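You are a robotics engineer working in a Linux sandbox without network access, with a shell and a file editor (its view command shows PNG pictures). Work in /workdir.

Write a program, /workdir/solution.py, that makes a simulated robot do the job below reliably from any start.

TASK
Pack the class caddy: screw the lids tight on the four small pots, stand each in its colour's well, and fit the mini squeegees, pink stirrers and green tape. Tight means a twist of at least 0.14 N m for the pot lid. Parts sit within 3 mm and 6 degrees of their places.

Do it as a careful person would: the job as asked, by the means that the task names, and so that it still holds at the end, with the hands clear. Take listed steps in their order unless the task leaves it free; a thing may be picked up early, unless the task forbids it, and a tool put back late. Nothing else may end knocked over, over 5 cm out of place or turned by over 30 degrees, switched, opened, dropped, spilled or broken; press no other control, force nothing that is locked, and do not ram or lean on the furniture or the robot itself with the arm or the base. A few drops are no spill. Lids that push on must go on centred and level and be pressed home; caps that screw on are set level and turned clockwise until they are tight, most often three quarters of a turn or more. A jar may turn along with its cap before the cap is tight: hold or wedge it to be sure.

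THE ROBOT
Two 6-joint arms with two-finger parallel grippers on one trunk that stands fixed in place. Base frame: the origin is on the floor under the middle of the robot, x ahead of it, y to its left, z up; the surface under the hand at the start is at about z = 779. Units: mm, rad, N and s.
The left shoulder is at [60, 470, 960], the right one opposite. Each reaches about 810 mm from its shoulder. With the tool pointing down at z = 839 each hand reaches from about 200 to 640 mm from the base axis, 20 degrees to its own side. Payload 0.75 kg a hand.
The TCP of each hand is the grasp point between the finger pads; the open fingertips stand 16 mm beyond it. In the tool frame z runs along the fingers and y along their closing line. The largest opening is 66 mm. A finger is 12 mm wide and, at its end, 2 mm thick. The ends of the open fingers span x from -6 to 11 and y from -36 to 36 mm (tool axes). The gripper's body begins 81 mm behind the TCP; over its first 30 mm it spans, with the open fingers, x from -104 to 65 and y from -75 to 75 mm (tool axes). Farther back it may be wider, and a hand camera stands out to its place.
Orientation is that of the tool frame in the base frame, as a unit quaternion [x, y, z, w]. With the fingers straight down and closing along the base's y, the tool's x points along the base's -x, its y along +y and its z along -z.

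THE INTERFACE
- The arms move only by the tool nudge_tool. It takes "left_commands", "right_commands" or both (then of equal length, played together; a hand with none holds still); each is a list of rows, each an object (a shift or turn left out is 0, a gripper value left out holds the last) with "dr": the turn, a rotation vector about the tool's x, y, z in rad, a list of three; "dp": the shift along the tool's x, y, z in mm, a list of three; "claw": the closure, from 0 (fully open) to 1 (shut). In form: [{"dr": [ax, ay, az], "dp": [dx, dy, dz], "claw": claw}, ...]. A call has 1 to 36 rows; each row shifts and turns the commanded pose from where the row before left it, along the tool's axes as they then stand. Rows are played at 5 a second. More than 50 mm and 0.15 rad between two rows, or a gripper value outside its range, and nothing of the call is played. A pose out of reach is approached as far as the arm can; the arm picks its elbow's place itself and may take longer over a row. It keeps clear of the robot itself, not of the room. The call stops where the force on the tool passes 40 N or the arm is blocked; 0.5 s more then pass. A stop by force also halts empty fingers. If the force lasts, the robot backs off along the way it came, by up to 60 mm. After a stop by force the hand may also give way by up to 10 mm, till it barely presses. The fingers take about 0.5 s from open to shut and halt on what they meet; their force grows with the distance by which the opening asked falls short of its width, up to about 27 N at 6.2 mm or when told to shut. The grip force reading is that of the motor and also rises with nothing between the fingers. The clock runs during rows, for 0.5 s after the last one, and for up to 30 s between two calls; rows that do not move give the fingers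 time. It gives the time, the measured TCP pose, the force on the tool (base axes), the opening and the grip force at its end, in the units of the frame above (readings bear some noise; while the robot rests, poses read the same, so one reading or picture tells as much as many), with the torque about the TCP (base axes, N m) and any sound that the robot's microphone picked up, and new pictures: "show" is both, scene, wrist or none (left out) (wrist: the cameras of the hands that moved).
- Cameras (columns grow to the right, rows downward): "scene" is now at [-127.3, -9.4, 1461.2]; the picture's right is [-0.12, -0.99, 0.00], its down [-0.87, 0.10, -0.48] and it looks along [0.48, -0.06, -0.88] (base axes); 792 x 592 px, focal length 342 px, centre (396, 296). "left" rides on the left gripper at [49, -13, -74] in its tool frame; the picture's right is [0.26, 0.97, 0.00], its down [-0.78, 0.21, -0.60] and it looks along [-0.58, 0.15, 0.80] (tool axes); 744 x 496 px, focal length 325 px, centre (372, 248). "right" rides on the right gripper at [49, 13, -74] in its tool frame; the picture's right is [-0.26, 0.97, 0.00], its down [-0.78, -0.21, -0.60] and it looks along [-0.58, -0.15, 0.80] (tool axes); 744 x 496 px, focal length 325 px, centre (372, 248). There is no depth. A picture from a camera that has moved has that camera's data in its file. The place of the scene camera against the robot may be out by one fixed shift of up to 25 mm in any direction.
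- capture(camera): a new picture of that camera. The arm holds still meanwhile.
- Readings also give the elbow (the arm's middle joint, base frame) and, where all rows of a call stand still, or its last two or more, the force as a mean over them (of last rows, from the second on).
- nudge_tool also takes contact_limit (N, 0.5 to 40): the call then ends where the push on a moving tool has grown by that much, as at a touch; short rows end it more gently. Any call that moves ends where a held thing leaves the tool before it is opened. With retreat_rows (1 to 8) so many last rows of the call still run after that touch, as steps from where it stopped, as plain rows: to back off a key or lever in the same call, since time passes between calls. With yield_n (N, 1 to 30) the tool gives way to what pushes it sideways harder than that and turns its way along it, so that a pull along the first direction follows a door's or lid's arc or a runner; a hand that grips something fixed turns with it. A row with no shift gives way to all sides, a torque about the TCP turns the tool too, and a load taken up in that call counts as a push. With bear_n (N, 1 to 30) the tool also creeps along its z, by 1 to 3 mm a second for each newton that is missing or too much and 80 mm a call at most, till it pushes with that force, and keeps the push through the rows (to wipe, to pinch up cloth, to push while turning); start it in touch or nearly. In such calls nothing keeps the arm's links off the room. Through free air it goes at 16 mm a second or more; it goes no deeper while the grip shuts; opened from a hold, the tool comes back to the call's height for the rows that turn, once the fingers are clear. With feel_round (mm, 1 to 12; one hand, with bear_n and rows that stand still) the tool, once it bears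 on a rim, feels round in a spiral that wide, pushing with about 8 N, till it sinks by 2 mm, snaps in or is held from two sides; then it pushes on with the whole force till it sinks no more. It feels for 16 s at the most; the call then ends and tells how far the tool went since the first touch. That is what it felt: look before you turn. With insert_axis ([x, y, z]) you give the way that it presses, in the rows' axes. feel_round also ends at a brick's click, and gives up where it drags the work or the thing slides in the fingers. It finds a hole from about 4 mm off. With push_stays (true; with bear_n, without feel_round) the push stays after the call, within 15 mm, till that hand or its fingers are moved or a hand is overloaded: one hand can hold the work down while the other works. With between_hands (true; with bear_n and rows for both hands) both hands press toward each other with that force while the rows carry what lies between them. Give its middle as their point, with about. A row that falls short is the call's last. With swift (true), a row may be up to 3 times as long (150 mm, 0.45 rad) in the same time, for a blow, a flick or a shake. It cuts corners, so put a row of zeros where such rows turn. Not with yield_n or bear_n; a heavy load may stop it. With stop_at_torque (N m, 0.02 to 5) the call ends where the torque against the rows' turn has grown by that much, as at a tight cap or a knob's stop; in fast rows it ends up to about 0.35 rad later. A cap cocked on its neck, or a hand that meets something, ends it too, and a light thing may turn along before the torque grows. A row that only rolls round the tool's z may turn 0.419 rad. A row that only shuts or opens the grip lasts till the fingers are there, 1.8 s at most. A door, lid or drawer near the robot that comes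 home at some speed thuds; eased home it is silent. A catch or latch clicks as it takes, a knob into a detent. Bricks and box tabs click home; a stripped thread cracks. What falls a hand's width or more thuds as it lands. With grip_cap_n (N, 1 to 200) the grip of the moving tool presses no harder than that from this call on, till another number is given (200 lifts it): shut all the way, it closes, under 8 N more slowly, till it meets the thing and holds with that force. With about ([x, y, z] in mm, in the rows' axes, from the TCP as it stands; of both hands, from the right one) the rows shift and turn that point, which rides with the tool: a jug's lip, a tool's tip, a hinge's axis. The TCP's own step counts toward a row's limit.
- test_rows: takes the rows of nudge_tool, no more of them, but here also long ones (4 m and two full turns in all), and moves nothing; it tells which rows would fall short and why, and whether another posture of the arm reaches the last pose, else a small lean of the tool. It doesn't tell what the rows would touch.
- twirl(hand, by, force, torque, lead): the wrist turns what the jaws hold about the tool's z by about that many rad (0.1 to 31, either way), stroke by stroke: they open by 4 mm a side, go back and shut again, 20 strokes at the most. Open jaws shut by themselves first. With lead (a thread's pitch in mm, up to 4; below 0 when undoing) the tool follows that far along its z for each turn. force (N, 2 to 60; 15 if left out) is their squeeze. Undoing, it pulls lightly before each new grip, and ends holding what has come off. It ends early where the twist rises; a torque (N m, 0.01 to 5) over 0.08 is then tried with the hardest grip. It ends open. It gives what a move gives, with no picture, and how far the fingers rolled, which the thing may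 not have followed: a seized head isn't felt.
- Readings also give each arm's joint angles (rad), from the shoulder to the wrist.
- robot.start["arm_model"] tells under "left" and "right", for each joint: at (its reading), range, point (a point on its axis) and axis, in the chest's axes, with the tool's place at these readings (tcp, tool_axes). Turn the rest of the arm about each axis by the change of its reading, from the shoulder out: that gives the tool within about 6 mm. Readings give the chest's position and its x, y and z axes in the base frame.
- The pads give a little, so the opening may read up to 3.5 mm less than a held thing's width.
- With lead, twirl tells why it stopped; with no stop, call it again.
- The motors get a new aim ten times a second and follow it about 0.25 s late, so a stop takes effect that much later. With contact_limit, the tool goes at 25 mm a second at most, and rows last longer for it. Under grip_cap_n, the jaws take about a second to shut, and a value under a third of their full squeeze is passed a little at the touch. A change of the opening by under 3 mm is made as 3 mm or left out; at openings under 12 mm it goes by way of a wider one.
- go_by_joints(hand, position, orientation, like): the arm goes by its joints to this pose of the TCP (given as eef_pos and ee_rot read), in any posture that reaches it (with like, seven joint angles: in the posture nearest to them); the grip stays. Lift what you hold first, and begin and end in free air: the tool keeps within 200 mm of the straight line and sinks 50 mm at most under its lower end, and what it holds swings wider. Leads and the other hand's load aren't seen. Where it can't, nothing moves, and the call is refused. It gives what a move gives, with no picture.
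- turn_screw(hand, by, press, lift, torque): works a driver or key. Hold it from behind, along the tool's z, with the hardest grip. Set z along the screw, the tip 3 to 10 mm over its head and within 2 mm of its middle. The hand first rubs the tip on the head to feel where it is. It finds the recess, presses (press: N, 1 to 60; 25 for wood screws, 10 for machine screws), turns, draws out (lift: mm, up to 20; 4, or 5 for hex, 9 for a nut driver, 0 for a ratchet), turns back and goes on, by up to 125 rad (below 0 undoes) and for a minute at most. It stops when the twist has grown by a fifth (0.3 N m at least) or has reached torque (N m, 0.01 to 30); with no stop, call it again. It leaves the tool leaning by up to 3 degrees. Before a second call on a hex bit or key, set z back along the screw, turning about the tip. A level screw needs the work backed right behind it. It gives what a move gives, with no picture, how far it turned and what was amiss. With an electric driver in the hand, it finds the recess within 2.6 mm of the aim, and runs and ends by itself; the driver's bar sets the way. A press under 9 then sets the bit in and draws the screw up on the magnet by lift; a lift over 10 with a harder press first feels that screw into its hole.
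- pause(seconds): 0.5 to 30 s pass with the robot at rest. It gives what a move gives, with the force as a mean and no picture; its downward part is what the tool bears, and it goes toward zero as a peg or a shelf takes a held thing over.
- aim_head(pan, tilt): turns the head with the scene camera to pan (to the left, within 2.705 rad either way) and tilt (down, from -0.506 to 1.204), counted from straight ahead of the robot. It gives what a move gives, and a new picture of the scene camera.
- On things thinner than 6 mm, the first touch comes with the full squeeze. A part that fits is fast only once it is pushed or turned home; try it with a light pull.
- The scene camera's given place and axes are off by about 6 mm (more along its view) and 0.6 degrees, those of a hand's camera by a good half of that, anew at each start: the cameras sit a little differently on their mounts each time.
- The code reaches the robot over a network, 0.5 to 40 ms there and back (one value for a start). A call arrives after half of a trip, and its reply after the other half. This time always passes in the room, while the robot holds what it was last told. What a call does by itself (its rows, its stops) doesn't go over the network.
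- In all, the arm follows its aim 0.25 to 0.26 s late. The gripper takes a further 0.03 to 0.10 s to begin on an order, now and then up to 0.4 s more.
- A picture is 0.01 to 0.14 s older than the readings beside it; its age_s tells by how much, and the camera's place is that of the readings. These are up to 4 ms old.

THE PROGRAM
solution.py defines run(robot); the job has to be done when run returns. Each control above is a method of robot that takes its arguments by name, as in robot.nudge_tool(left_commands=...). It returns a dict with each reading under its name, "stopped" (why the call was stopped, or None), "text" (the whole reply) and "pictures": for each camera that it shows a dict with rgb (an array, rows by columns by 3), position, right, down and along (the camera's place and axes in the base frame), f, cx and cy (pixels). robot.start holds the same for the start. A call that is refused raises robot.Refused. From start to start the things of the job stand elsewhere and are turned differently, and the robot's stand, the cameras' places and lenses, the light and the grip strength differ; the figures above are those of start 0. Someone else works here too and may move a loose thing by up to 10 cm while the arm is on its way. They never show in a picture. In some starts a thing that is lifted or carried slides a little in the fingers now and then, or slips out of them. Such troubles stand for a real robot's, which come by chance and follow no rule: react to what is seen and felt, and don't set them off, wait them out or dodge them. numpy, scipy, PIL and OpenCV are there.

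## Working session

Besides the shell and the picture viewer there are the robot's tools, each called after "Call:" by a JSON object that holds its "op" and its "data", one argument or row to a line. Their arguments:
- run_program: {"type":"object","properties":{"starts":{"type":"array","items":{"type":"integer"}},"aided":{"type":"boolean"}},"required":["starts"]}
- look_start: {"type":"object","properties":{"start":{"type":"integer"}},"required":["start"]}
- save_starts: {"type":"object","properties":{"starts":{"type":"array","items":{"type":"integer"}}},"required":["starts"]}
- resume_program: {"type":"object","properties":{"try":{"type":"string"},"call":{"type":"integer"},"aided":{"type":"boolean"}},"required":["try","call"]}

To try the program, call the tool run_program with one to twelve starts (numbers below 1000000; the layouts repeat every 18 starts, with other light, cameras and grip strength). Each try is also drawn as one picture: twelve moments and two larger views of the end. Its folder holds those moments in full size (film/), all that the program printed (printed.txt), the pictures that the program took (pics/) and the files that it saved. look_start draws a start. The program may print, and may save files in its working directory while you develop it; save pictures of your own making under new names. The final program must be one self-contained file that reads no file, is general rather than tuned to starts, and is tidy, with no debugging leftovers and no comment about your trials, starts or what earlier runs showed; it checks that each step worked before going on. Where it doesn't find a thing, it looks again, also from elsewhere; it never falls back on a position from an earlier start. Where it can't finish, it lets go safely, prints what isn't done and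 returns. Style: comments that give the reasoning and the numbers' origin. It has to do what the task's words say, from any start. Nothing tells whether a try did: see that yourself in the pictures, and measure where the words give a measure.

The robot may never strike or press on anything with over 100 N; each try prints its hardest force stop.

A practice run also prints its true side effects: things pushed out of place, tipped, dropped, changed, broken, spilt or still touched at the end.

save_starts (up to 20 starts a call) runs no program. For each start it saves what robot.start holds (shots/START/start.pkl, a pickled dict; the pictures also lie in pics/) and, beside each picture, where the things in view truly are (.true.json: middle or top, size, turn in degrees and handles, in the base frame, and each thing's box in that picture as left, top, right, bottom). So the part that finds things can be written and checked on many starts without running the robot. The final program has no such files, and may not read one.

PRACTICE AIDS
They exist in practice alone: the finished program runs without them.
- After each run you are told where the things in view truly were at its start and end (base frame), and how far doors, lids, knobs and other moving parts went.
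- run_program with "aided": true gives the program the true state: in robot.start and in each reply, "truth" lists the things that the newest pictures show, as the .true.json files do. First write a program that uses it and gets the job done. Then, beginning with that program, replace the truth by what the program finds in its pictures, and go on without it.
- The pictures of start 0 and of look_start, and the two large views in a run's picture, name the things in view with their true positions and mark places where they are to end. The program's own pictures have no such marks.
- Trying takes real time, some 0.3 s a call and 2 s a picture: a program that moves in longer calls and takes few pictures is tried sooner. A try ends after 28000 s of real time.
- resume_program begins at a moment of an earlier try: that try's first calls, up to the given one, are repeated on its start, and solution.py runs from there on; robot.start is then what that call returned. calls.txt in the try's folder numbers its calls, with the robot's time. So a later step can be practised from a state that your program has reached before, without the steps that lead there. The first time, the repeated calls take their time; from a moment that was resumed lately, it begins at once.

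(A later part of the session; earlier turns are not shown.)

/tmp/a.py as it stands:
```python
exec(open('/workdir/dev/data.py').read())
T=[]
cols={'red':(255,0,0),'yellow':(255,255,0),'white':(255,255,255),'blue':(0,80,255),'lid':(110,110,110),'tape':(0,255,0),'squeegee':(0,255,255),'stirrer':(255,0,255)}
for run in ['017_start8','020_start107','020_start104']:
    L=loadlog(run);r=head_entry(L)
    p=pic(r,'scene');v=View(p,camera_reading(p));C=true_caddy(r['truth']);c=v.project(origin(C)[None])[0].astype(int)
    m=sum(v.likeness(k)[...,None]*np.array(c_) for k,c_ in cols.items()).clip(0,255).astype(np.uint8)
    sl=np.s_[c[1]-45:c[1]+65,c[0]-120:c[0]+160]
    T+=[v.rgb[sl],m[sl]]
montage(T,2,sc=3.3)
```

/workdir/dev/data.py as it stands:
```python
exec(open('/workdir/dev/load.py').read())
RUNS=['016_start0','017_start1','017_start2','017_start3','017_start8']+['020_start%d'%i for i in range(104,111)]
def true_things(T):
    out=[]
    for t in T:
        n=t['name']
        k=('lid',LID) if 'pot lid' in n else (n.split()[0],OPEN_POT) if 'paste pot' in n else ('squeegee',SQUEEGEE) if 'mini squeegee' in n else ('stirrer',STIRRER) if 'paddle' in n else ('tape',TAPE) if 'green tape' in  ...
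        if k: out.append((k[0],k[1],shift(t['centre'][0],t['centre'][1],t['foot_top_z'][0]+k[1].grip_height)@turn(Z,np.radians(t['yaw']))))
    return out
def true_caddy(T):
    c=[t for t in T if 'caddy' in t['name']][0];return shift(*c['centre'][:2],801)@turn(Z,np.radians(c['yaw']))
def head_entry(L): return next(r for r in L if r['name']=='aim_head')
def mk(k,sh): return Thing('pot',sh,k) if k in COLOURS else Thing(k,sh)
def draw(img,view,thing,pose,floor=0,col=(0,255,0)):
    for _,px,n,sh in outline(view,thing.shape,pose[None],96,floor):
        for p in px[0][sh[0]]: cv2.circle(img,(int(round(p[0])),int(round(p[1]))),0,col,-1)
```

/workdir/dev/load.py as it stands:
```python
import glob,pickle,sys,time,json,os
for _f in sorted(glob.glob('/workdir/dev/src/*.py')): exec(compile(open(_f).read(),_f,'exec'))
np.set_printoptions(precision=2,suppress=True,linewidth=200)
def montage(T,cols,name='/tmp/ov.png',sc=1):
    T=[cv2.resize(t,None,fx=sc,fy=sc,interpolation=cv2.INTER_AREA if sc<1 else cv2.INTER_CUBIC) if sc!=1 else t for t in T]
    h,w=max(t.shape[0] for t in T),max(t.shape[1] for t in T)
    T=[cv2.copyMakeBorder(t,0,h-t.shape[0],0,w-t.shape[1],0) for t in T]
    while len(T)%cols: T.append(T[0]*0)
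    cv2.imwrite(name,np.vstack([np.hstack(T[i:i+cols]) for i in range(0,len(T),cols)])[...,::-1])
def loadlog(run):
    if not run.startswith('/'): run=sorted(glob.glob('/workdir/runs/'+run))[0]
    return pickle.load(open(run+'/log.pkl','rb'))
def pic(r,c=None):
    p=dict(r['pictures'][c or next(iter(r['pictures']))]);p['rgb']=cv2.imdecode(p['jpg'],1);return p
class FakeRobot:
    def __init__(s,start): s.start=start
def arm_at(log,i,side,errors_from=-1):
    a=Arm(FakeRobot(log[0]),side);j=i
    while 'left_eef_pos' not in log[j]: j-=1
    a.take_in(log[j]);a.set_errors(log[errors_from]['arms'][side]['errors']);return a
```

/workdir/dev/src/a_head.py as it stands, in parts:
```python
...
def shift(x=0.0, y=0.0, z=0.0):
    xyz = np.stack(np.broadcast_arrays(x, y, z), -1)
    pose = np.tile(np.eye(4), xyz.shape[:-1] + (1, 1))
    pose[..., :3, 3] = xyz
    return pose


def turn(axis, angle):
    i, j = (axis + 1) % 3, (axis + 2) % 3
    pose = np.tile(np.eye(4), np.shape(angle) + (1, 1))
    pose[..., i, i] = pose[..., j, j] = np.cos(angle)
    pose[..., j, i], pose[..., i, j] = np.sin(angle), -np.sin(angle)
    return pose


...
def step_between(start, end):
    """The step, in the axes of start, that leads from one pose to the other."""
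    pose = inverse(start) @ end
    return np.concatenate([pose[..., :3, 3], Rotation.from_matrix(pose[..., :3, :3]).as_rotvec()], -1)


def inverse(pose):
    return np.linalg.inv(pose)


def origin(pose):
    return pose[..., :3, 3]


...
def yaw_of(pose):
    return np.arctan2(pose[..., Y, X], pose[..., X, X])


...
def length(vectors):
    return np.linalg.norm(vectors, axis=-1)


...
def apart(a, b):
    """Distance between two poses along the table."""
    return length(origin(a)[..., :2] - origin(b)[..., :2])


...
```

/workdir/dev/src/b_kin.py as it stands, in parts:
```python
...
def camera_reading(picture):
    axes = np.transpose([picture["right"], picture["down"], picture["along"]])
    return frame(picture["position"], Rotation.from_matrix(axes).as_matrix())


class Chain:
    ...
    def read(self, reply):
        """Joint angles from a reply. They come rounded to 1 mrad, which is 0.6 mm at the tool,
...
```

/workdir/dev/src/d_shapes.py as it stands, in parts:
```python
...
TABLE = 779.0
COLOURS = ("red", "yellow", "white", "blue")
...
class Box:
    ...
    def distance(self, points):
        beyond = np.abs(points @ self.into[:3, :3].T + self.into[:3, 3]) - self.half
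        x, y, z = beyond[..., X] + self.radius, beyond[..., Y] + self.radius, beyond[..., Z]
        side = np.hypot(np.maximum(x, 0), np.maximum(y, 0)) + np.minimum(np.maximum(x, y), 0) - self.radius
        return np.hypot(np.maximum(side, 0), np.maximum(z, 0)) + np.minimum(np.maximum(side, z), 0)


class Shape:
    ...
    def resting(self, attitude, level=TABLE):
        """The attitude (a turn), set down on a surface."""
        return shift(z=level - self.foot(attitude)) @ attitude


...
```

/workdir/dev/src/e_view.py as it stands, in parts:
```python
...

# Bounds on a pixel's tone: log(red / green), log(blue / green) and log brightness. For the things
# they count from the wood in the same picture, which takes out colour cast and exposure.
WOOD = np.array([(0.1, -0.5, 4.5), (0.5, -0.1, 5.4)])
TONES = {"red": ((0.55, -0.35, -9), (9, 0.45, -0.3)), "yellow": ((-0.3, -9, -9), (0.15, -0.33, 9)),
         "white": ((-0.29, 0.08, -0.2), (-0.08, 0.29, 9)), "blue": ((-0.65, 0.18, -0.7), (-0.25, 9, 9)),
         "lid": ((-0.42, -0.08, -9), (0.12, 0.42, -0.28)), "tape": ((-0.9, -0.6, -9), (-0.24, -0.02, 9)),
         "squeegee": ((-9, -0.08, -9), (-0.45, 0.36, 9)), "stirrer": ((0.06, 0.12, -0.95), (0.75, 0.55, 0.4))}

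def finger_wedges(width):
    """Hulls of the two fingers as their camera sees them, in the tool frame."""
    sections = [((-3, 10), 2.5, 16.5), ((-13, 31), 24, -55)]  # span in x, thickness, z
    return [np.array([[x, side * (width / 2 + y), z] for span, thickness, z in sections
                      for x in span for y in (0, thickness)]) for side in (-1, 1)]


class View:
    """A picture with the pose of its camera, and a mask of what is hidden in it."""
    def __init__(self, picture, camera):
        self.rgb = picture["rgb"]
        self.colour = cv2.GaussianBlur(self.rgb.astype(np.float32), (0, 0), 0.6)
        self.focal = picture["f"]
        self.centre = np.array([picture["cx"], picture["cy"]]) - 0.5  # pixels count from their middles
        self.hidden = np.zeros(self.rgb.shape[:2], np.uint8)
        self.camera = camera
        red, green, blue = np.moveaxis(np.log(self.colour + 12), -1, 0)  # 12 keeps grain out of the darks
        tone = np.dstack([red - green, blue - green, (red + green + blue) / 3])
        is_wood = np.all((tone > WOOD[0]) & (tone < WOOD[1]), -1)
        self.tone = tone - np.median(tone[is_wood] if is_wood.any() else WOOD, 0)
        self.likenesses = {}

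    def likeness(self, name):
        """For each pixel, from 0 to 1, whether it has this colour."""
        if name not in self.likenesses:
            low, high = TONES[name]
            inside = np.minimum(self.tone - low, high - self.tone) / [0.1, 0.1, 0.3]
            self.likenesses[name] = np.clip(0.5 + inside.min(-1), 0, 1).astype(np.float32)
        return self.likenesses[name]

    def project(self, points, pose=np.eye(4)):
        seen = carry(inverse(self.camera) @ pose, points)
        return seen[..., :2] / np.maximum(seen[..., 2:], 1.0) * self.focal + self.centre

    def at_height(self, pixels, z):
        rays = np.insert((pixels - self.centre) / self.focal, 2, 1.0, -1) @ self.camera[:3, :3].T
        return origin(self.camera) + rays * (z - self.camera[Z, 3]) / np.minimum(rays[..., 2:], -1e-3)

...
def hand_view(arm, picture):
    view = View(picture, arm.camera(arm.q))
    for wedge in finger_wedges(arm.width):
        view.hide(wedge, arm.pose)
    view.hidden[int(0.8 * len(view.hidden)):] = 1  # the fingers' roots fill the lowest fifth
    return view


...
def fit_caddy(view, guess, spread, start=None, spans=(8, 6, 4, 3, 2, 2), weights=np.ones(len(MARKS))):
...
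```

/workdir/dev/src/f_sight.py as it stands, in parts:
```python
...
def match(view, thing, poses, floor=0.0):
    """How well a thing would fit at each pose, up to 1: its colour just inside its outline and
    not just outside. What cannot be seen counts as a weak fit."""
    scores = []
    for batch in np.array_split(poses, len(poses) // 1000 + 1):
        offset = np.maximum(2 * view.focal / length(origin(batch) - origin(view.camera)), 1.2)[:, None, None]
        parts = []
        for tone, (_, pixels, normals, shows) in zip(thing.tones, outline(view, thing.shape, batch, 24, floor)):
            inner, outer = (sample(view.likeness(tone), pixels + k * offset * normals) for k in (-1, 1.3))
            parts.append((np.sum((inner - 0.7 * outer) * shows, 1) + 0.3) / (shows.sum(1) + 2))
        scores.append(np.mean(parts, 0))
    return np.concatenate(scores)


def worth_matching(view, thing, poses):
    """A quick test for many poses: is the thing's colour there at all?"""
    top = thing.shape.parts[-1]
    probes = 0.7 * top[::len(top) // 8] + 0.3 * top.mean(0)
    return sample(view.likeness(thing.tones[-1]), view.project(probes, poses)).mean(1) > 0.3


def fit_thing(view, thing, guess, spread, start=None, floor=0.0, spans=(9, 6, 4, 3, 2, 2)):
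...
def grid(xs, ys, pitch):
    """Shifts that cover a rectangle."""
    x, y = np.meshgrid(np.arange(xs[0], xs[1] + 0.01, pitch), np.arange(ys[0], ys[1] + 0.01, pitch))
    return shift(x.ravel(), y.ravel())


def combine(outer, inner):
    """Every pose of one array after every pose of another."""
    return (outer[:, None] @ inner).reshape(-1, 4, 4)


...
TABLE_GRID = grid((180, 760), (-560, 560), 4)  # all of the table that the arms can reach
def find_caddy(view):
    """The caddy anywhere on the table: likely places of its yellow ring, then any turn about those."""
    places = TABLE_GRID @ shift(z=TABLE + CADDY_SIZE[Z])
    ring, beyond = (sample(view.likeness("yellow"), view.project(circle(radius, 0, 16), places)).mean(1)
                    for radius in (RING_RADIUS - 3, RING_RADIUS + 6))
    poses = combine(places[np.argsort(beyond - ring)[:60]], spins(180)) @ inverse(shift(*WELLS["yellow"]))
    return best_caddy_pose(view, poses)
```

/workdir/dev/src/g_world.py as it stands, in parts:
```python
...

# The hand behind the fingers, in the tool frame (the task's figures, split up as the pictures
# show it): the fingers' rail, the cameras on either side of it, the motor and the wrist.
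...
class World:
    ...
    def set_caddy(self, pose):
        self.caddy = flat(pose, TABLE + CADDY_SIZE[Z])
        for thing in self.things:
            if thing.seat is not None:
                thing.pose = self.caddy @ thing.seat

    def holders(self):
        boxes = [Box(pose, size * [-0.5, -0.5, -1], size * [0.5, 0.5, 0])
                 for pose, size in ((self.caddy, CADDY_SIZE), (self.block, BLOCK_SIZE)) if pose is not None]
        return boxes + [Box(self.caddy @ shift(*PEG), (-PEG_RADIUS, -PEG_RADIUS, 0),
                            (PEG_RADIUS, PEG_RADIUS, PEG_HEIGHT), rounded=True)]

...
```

View /tmp/ov.png

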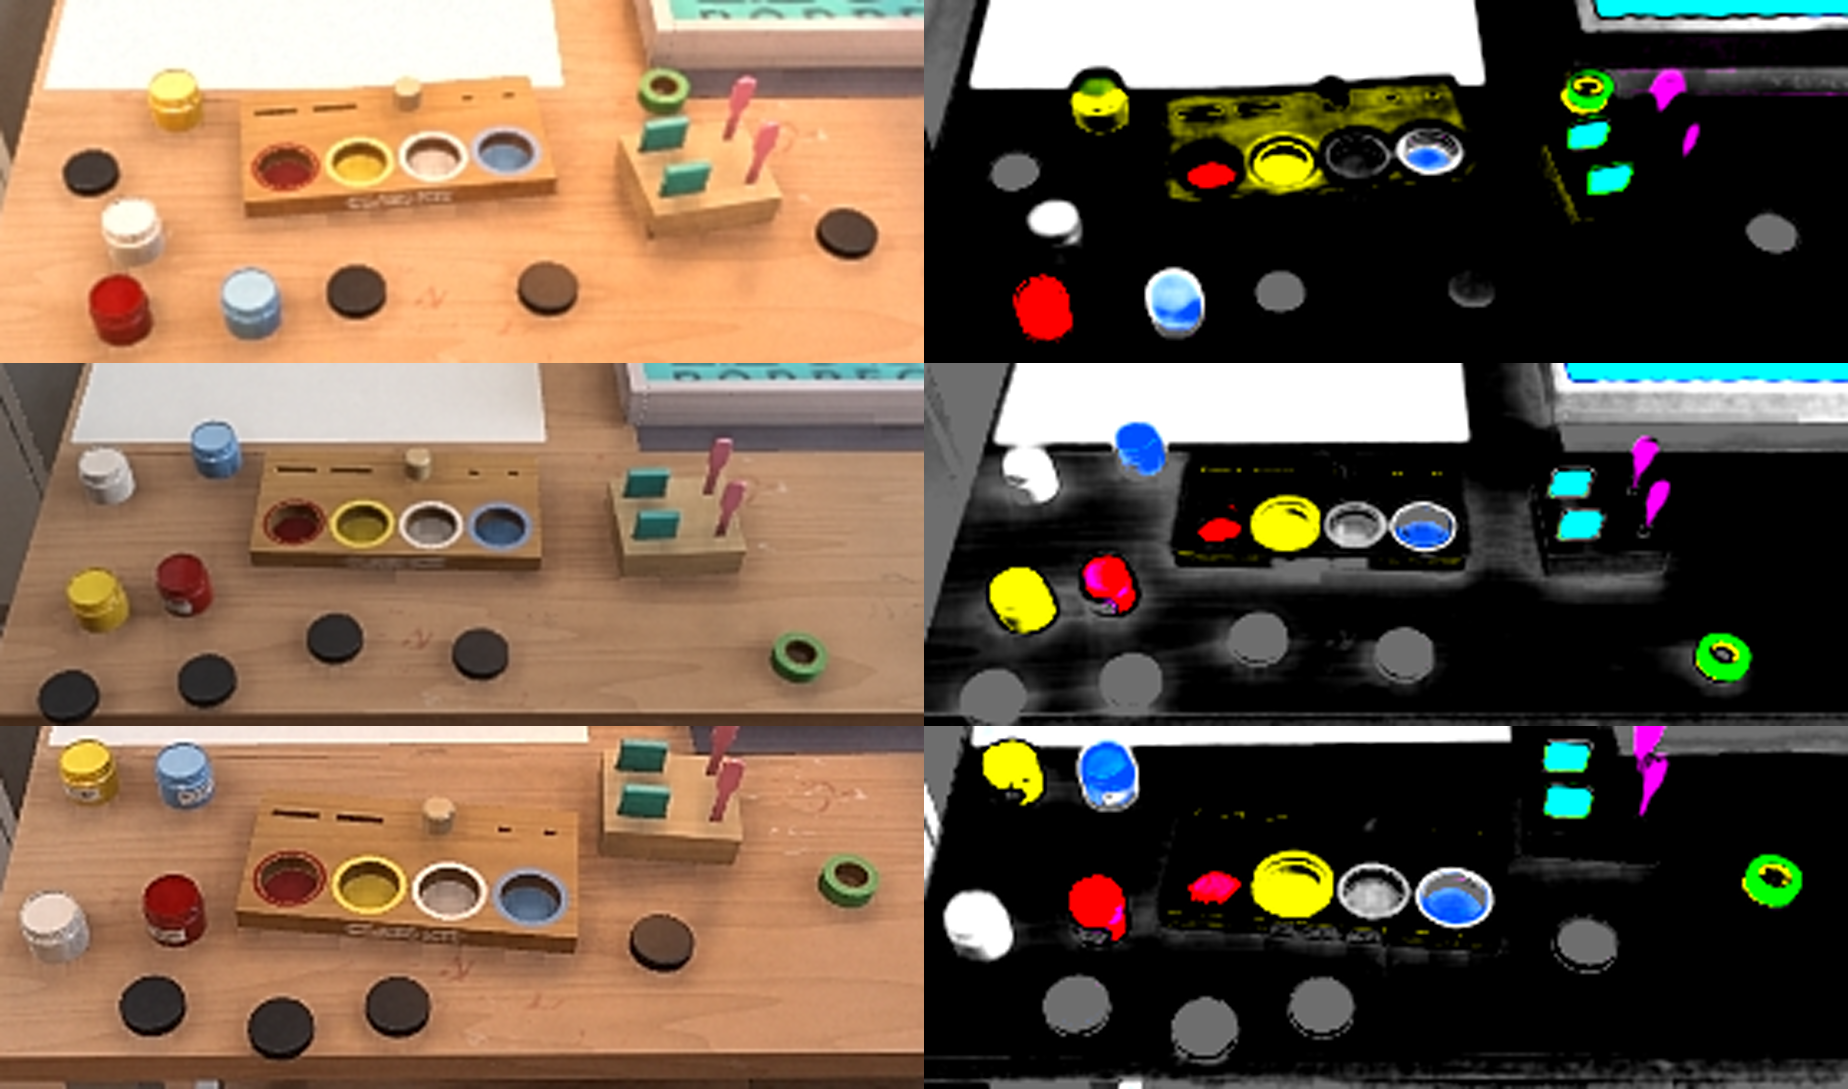

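```bash
cd /workdir; python3 - <<'E'
p='/workdir/dev/src/e_view.py';s=open(p).read()
s=s.replace('''        is_wood = np.all((tone > WOOD[0]) & (tone < WOOD[1]), -1)
        self.tone = tone - np.median(tone[is_wood] if is_wood.any() else WOOD, 0)
''','''        probes = np.mgrid[:tone.shape[1]:4, :tone.shape[0]:4].reshape(2, -1).T
        places, tones = self.at_height(probes, TABLE), tone[probes[:, 1], probes[:, 0]]
        is_wood = np.all((tones > WOOD[0]) & (tones < WOOD[1]), 1) & (length(places - WORK_AREA[:3]) < WORK_AREA[3])
        self.tone = tone - np.median(tones[is_wood] if is_wood.any() else WOOD, 0)
''')
s=s.replace("WOOD = np.array([(0.1, -0.5, 4.5), (0.5, -0.1, 5.4)])","WOOD = np.array([(0.14, -0.5, 4.45), (0.5, -0.12, 5.5)])")
s=s.replace('"lid": ((-0.42, -0.08, -9), (0.12, 0.42, -0.28))','"lid": ((-0.42, -0.1, -9), (0.16, 0.42, -0.33))')
s=s.replace("\n\n\ndef finger_wedges","\nWORK_AREA = np.array([450, 0, TABLE, 360])  # a disc of table within reach: its middle and radius\n\n\ndef finger_wedges")
open(p,'w').write(s)
p='/workdir/dev/src/f_sight.py';s=open(p).read()
s=s.replace("origin(view.camera)), 1.2)","origin(view.camera)), 1.6)").replace("(inner - 0.7 * outer) * shows, 1) + 0.3","(inner - outer) * shows, 1) + 0.3")
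open(p,'w').write(s)
E
python3 /tmp/a.py
cat > /tmp/b.py <<'E'
exec(open('/workdir/dev/data.py').read())
for run in RUNS:
    L=loadlog(run);r=head_entry(L);T=true_things(r['truth']);t0=time.time()
    p=pic(r,'scene');v=View(p,camera_reading(p));C=true_caddy(r['truth'])
    st=find_caddy(v);f=fit_caddy(v,st,[20,20,15,.012,.012,.05],spans=(3,2,2,2))
    v.camera=C@inverse(f.pose)@v.camera
    w=World([]);w.set_caddy(C);out=[]
    for k in COLOURS+('lid','tape'):
        TT=[x for x in T if x[0]==k];th=mk(k,TT[0][1])
        P=TABLE_GRID@th.shape.resting(np.eye(4));P=P[worth_matching(v,th,P)];P=P[w.holders()[0].distance(origin(P))>18]
        s=match(v,th,P);res=[]
        for n in range(len(TT)+1):
            b=np.argmax(s);d=min(apart(P[b],x[2]) for x in TT);res.append('%.2f(%s)'%(s[b],'%.0f'%d if d<15 else '@'));s[apart(P,P[b])<36]=-1
        out.append(k[0]+' '+' '.join(res))
    print(run[4:],'%.2f'%f.support,' | '.join(out))
E
python3 /tmp/b.py
```

```text
start0 0.91 r 0.57(1) 0.32(@) | y 0.70(1) 0.04(@) | w 0.60(6) 0.31(@) | b 0.53(@) 0.43(8) | l 0.87(2) 0.86(4) 0.76(2) 0.56(1) 0.41(@) | t 0.92(2) 0.23(@)
start1 0.86 r 0.52(2) -1.00(@) | y 0.80(1) 0.14(@) | w 0.66(1) 0.37(@) | b 0.67(2) 0.26(@) | l 0.89(2) 0.87(1) 0.87(3) 0.85(1) 0.36(@) | t 0.93(1) -1.00(@)
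start2 0.94 r 0.63(4) 0.13(@) | y 0.59(7) 0.04(@) | w 0.79(2) 0.35(@) | b 0.73(2) 0.26(@) | l 0.90(1) 0.83(1) 0.78(1) 0.67(1) 0.40(@) | t 0.92(3) -1.00(@)
start3 0.93 r 0.55(2) 0.10(@) | y 0.79(2) 0.20(@) | w 0.79(4) 0.30(@) | b 0.61(6) 0.24(@) | l 0.89(2) 0.87(4) 0.78(4) 0.77(3) 0.42(@) | t 0.90(4) -1.00(@)
start8 0.87 r 0.54(5) 0.10(@) | y 0.43(@) -1.00(@) | w 0.65(2) 0.28(@) | b 0.59(2) 0.44(@) | l 0.85(6) 0.81(1) 0.70(1) 0.62(3) 0.47(@) | t 0.84(6) 0.45(@)
start104 0.93 r 0.60(1) 0.08(@) | y 0.70(2) 0.10(@) | w 0.75(3) 0.36(@) | b 0.63(4) 0.27(@) | l 0.93(1) 0.91(2) 0.80(3) 0.75(2) 0.42(@) | t 0.91(4) -1.00(@)
start105 0.87 r 0.47(4) 0.04(@) | y 0.85(3) 0.14(@) | w 0.78(1) 0.33(@) | b 0.49(4) 0.28(@) | l 0.93(2) 0.86(2) 0.84(4) 0.78(3) 0.41(@) | t 0.93(2) -1.00(@)
start106 0.92 r 0.64(2) 0.02(@) | y 0.89(2) 0.19(@) | w 0.77(3) 0.43(@) | b 0.76(3) 0.30(@) | l 0.92(1) 0.91(1) 0.84(1) 0.81(2) 0.46(@) | t 0.90(2) -1.00(@)
start107 0.87 r 0.52(1) 0.08(@) | y 0.86(3) 0.14(@) | w 0.50(2) 0.43(@) | b 0.70(5) 0.23(@) | l 0.92(1) 0.92(1) 0.78(2) 0.66(3) 0.44(@) | t 0.93(2) -1.00(@)
start108 0.93 r 0.56(1) 0.31(@) | y 0.71(1) 0.03(@) | w 0.76(4) 0.48(@) | b 0.62(7) 0.29(@) | l 0.90(2) 0.89(4) 0.81(2) 0.58(6) 0.41(@) | t 0.93(2) -1.00(@)
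start109 0.86 r 0.49(2) -1.00(@) | y 0.82(4) 0.18(@) | w 0.67(5) 0.35(@) | b 0.70(4) 0.29(@) | l 0.90(2) 0.83(1) 0.81(3) 0.75(6) 0.38(@) | t 0.91(1) -1.00(@)
start110 0.92 r 0.58(2) 0.11(@) | y 0.61(4) 0.07(@) | w 0.76(2) 0.36(@) | b 0.68(2) 0.25(@) | l 0.90(1) 0.90(1) 0.83(1) 0.71(1) 0.43(@) | t 0.92(3) -1.00(@)
```

View /tmp/ov.png

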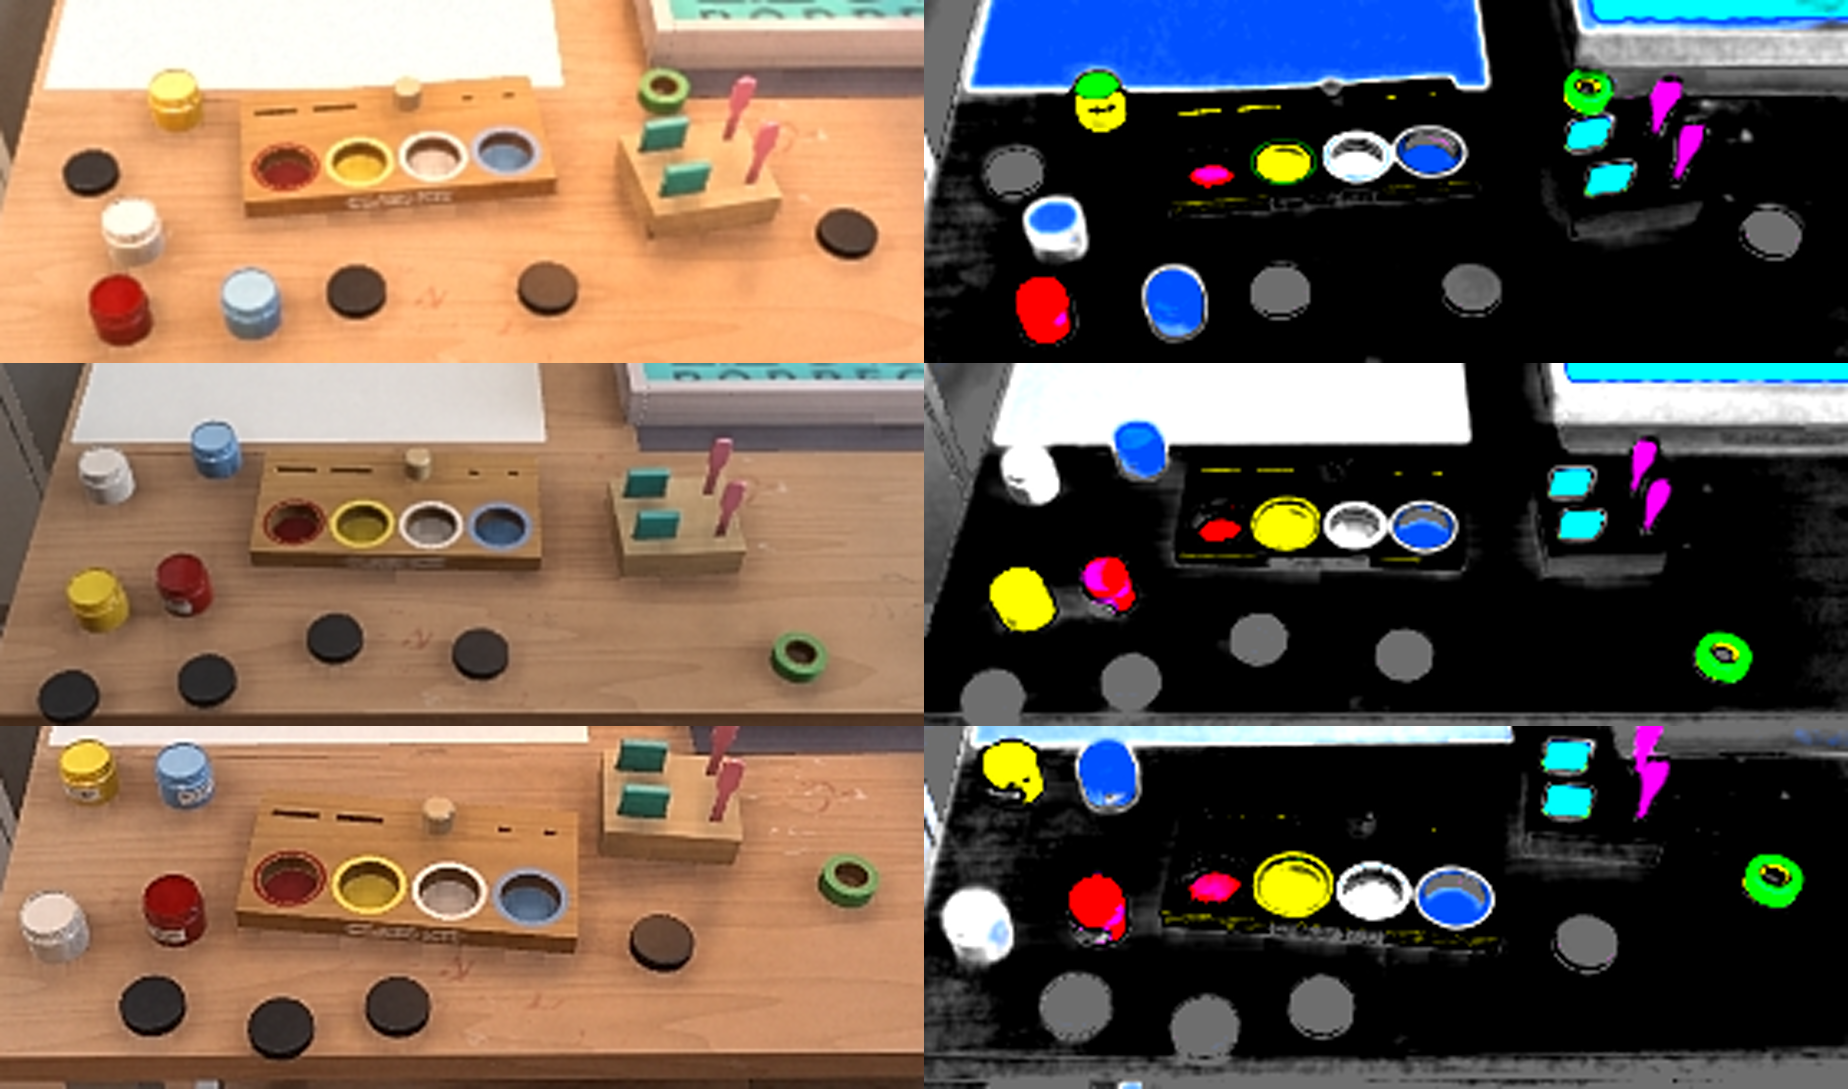

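```bash
cd /workdir; python3 - <<'E'
p='/workdir/dev/src/e_view.py';s=open(p).read()
a=s.index('# Bounds on a pixel');b=s.index('WORK_AREA = ')
s=s[:a]+'''# A pixel's tone is three log ratios: blue to red, green to both of these, and its brightness to
# the table's. The table's wood also serves as the white balance. These are bounds on the tones.
WOOD, WOOD_BOUNDS = np.array([-0.5, 0, 0]), np.array([(-0.95, -0.12, 4.45), (-0.3, 0.1, 5.5)])
TONES = {"red": ((-9, -9, -9), (-0.7, -0.25, -0.3)), "yellow": ((-9, 0.14, -9), (-0.5, 9, 9)),
         "white": ((-0.32, -0.1, -0.2), (0.05, 0.1, 9)), "blue": ((0.04, -0.12, -0.7), (9, 0.14, 9)),
         "lid": ((-0.62, -0.14, -9), (0.35, 0.12, -0.4)), "tape": ((-0.55, 0.14, -9), (0.15, 9, 9)),
         "squeegee": ((0.1, 0.14, -9), (9, 9, 9)), "stirrer": ((-0.95, -9, -0.95), (0, -0.15, 9))}
'''+s[b:]
s=s.replace("tone = np.dstack([red - green, blue - green, (red + green + blue) / 3])","tone = np.dstack([blue - red, green - (red + blue) / 2, (red + green + blue) / 3])")
s=s.replace('''        is_wood = np.all((tones > WOOD[0]) & (tones < WOOD[1]), 1) & (length(places - WORK_AREA[:3]) < WORK_AREA[3])
        self.tone = tone - np.median(tones[is_wood] if is_wood.any() else WOOD, 0)
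''','''        is_wood = np.all((tones > WOOD_BOUNDS[0]) & (tones < WOOD_BOUNDS[1]), 1)
        is_wood &= length(places - WORK_AREA[:3]) < WORK_AREA[3]
        cast = np.median(tones[is_wood] if is_wood.any() else WOOD_BOUNDS, 0) - WOOD
        unclipped = np.clip((255 - self.colour.max(-1, keepdims=True)) / 50, [0, 0, 1], 1)  # glare has no cast
        self.tone = tone - cast * unclipped
''')
s=s.replace("/ [0.1, 0.1, 0.3]","/ [0.12, 0.08, 0.3]")
open(p,'w').write(s)
E
python3 /tmp/a.py; python3 /tmp/b.py
```

```text
start0 0.91 r 0.62(1) 0.32(@) | y 0.75(5) 0.12(@) | w 0.80(4) 0.49(@) | b 0.79(3) 0.15(@) | l 0.88(2) 0.85(2) 0.73(4) 0.59(1) 0.39(@) | t 0.86(2) 0.16(@)
start1 0.86 r 0.55(2) -1.00(@) | y 0.83(4) 0.16(@) | w 0.68(5) 0.37(@) | b 0.70(2) 0.26(@) | l 0.86(2) 0.80(3) 0.79(1) 0.78(4) 0.43(@) | t 0.93(5) 0.15(@)
start2 0.94 r 0.60(4) 0.14(@) | y 0.68(4) 0.17(@) | w 0.79(2) 0.39(@) | b 0.74(2) 0.22(@) | l 0.89(1) 0.82(1) 0.76(1) 0.73(1) 0.40(@) | t 0.90(3) -1.00(@)
start3 0.93 r 0.54(2) 0.09(@) | y 0.85(2) 0.20(@) | w 0.81(4) 0.35(@) | b 0.78(2) 0.23(@) | l 0.84(2) 0.78(4) 0.70(4) 0.70(6) 0.42(@) | t 0.92(4) -1.00(@)
start8 0.87 r 0.51(5) 0.06(@) | y 0.55(12) 0.19(@) | w 0.68(2) 0.37(@) | b 0.63(2) 0.19(@) | l 0.79(6) 0.73(1) 0.63(1) 0.47(5) 0.44(@) | t 0.88(6) 0.41(@)
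start104 0.93 r 0.62(1) 0.09(@) | y 0.72(2) 0.18(@) | w 0.83(3) 0.39(@) | b 0.82(4) 0.24(@) | l 0.92(1) 0.90(2) 0.85(2) 0.67(3) 0.42(@) | t 0.92(4) 0.20(@)
start105 0.87 r 0.52(7) 0.06(@) | y 0.86(3) 0.16(@) | w 0.79(1) 0.37(@) | b 0.76(4) 0.19(@) | l 0.86(2) 0.77(4) 0.74(2) 0.71(4) 0.43(@) | t 0.93(2) -1.00(@)
start106 0.92 r 0.67(2) 0.09(@) | y 0.89(2) 0.18(@) | w 0.77(3) 0.45(@) | b 0.78(3) 0.29(@) | l 0.93(1) 0.92(1) 0.84(2) 0.83(1) 0.44(@) | t 0.93(4) -1.00(@)
start107 0.87 r 0.64(1) 0.06(@) | y 0.89(6) 0.18(@) | w 0.52(2) 0.43(@) | b 0.84(5) 0.23(@) | l 0.91(1) 0.90(1) 0.85(3) 0.83(2) 0.42(@) | t 0.91(2) -1.00(@)
start108 0.93 r 0.60(1) 0.29(@) | y 0.74(5) 0.11(@) | w 0.79(4) 0.47(@) | b 0.85(3) 0.24(@) | l 0.90(2) 0.88(2) 0.78(4) 0.59(1) 0.40(@) | t 0.89(2) 0.10(@)
start109 0.86 r 0.51(2) -1.00(@) | y 0.84(4) 0.19(@) | w 0.67(5) 0.37(@) | b 0.73(2) 0.21(@) | l 0.89(2) 0.76(1) 0.69(6) 0.65(3) 0.43(@) | t 0.90(5) 0.11(@)
start110 0.92 r 0.58(2) 0.10(@) | y 0.65(4) 0.09(@) | w 0.79(2) 0.36(@) | b 0.72(2) 0.23(@) | l 0.86(1) 0.86(1) 0.76(1) 0.76(1) 0.44(@) | t 0.93(3) -1.00(@)
```

View /tmp/ov.png

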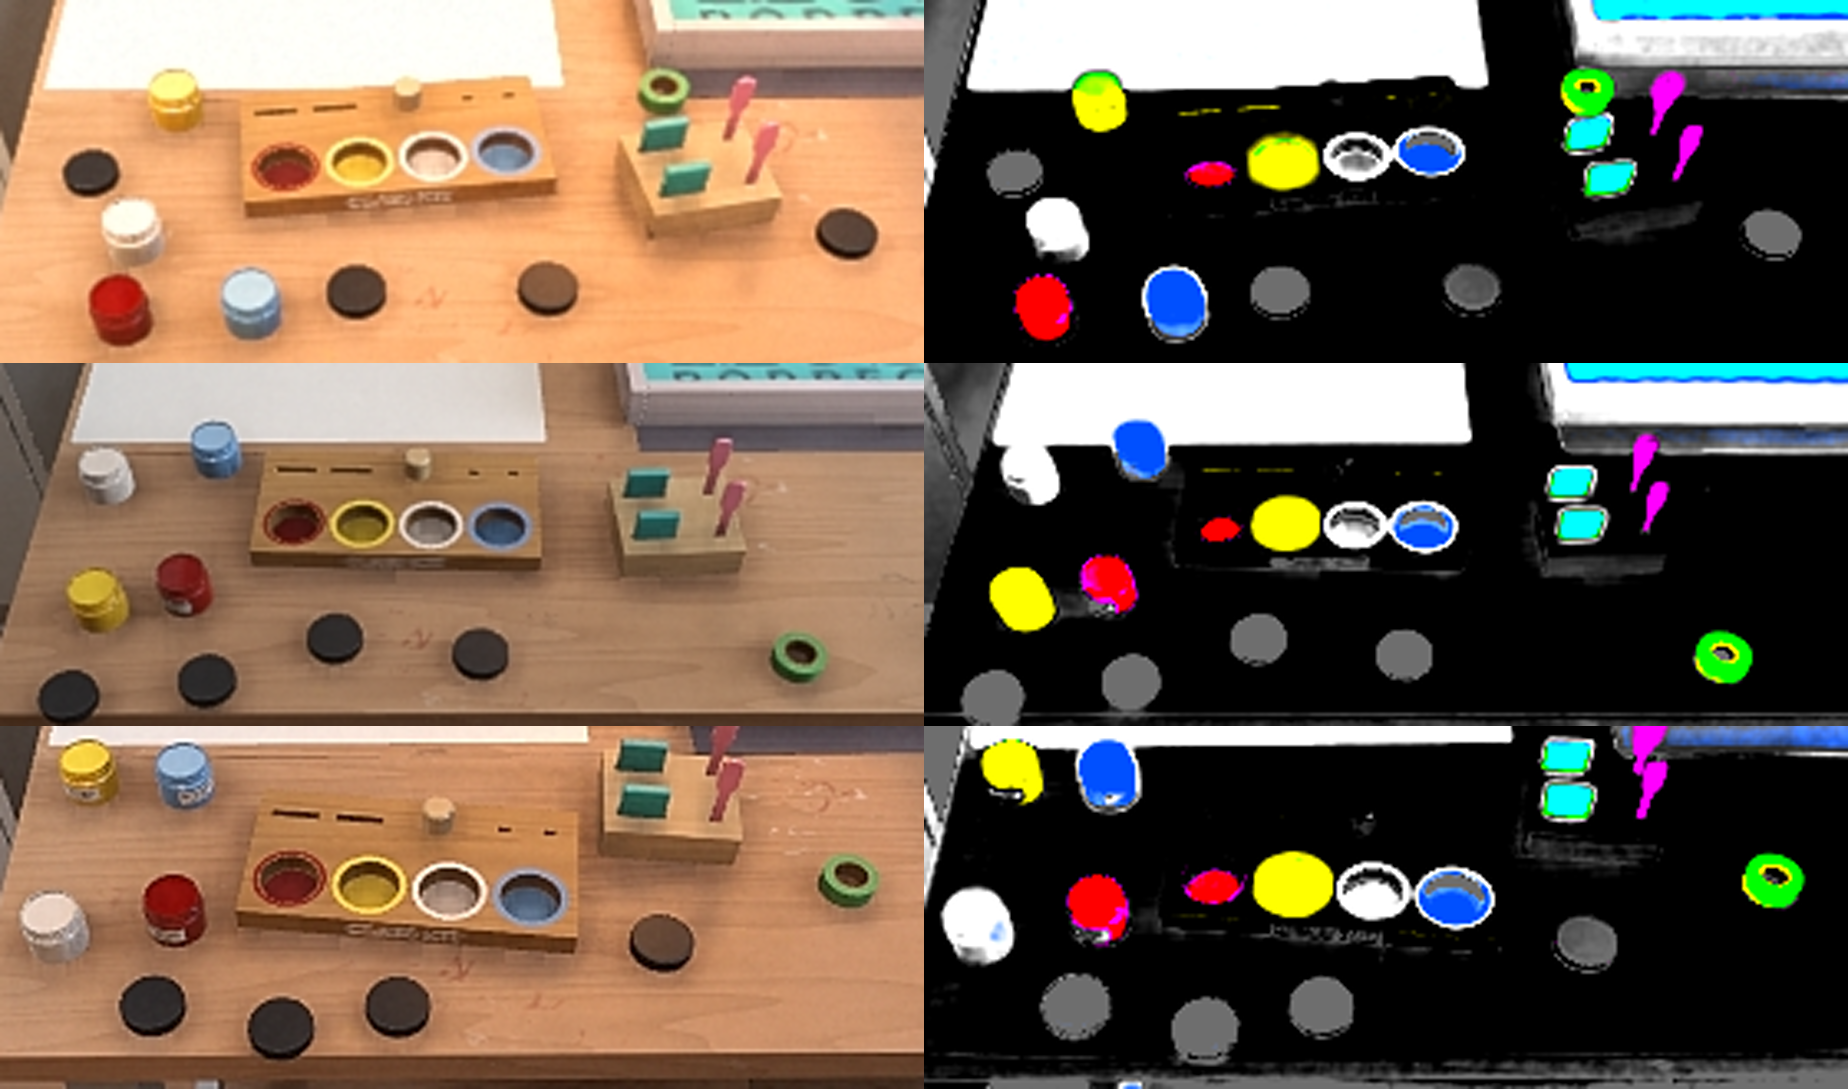

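```bash
cd /workdir; sed -i 's/"lid": ((-0.62, -0.14, -9), (0.35, 0.12, -0.4))/"lid": ((-0.7, -0.14, -9), (0.35, 0.12, -0.38))/; s/"red": ((-9, -9, -9), (-0.7, -0.25, -0.3))/"red": ((-9, -9, -9), (-0.6, -0.2, -0.25))/; s/"yellow": ((-9, 0.14, -9), (-0.5, 9, 9))/"yellow": ((-9, 0.13, -9), (-0.42, 9, 9))/' dev/src/e_view.py
cat > /tmp/c.py <<'E'
exec(open('/workdir/dev/data.py').read())
import collections
S=collections.defaultdict(list);TT=[]
for run in RUNS[5:]:
    L=loadlog(run);T=true_things(head_entry(L)['truth']);C=true_caddy(head_entry(L)['truth'])
    for i,r in enumerate(L):
        if 'target' not in r: continue
        side=next(iter(r['pictures']));a=arm_at(L,i,side);v=hand_view(a,pic(r));G=r['world']['caddy']@inverse(C)
        k,sh,P=min(T,key=lambda x:apart(x[2],r['target'][2]));th=mk(k,sh);P=G@P
        floor=0 if sh.is_round else 809.5
        t0=time.time()
        tries=combine(grid((-24,24),(-24,24),3),shift(*origin(P))[None])@turn(Z,yaw_of(P))
        s=match(v,th,tries,floor);st=tries[np.argmax(s)]
        f=fit_thing(v,th,st,[10,10,0.7,0.005,0.005,0.01] if sh.is_round else [10,10,0.7,0.04,0.02,0.06],floor=floor)
        e=origin(f.pose)-origin(P);rot=step_between(P,f.pose)[3:]*57
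        S[k].append(np.r_[s.max(),f.support,f.count,e,rot,time.time()-t0])
        img=v.rgb.copy();draw(img,v,th,f.pose,floor);c=np.clip(v.project(origin(f.pose)[None])[0].astype(int),110,[630,380])
        TT.append((f.support,run[-3:]+' %d %.2f'%(i,f.support),img[c[1]-100:c[1]+100,c[0]-100:c[0]+100].copy()))
for k,a in S.items():
    a=np.array(a);print(k,len(a),'score min %.2f med %.2f sup min %.2f med %.2f count min %d'%(a[:,0].min(),np.median(a[:,0]),a[:,1].min(),np.median(a[:,1]),a[:,2].min()),'mean',a[:,3:].mean(0),'max',np.abs(a[:,3:9]).max(0))
TT.sort(key=lambda x:x[0])
for _,n,im in TT: cv2.putText(im,n,(2,12),0,0.45,(255,255,255))
montage([t[2] for t in TT[:24]],6,sc=1.5)
E
python3 /tmp/c.py
```

```text
red 7 score min 0.51 med 0.63 sup min 0.48 med 0.66 count min 49 mean [-0.03  0.1  -1.24  0.02 -0.02 -0.01  0.05] max [1.03 1.43 1.6  0.07 0.04 0.02]
yellow 7 score min 0.79 med 0.87 sup min 0.62 med 0.97 count min 64 mean [ 0.14  0.3  -0.71  0.02  0.02 -0.01  0.05] max [1.93 0.86 1.54 0.17 0.25 0.03]
white 7 score min 0.63 med 0.77 sup min 0.86 med 0.88 count min 87 mean [ 0.23 -0.18 -0.46 -0.02  0.09  0.01  0.05] max [2.13 1.04 0.81 0.14 0.17 0.03]
blue 7 score min 0.68 med 0.74 sup min 0.74 med 0.80 count min 75 mean [ 0.85 -0.03 -0.64  0.04 -0.05 -0.    0.05] max [1.95 0.85 1.19 0.17 0.15 0.05]
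lid 28 score min 0.57 med 0.77 sup min 0.60 med 0.90 count min 58 mean [ 0.04  0.01 -1.44  0.   -0.   -0.02  0.03] max [1.74 2.11 1.87 0.05 0.04 0.08]
squeegee 14 score min 0.42 med 0.52 sup min 0.69 med 0.76 count min 46 mean [-0.28 -0.27 -0.56  0.41 -0.11 -0.05  0.04] max [1.61 1.24 0.99 2.03 0.83 1.  ]
stirrer 14 score min 0.38 med 0.84 sup min 0.78 med 0.91 count min 67 mean [ 0.12 -0.14 -0.21  0.49 -0.09 -0.63  0.04] max [2.48 1.1  0.48 1.13 0.65 3.4 ]
tape 7 score min 0.92 med 0.93 sup min 0.96 med 0.98 count min 92 mean [-0.13 -0.25  0.55 -0.01  0.01  0.01  0.03] max [2.31 1.3  1.35 0.06 0.04 0.02]
```

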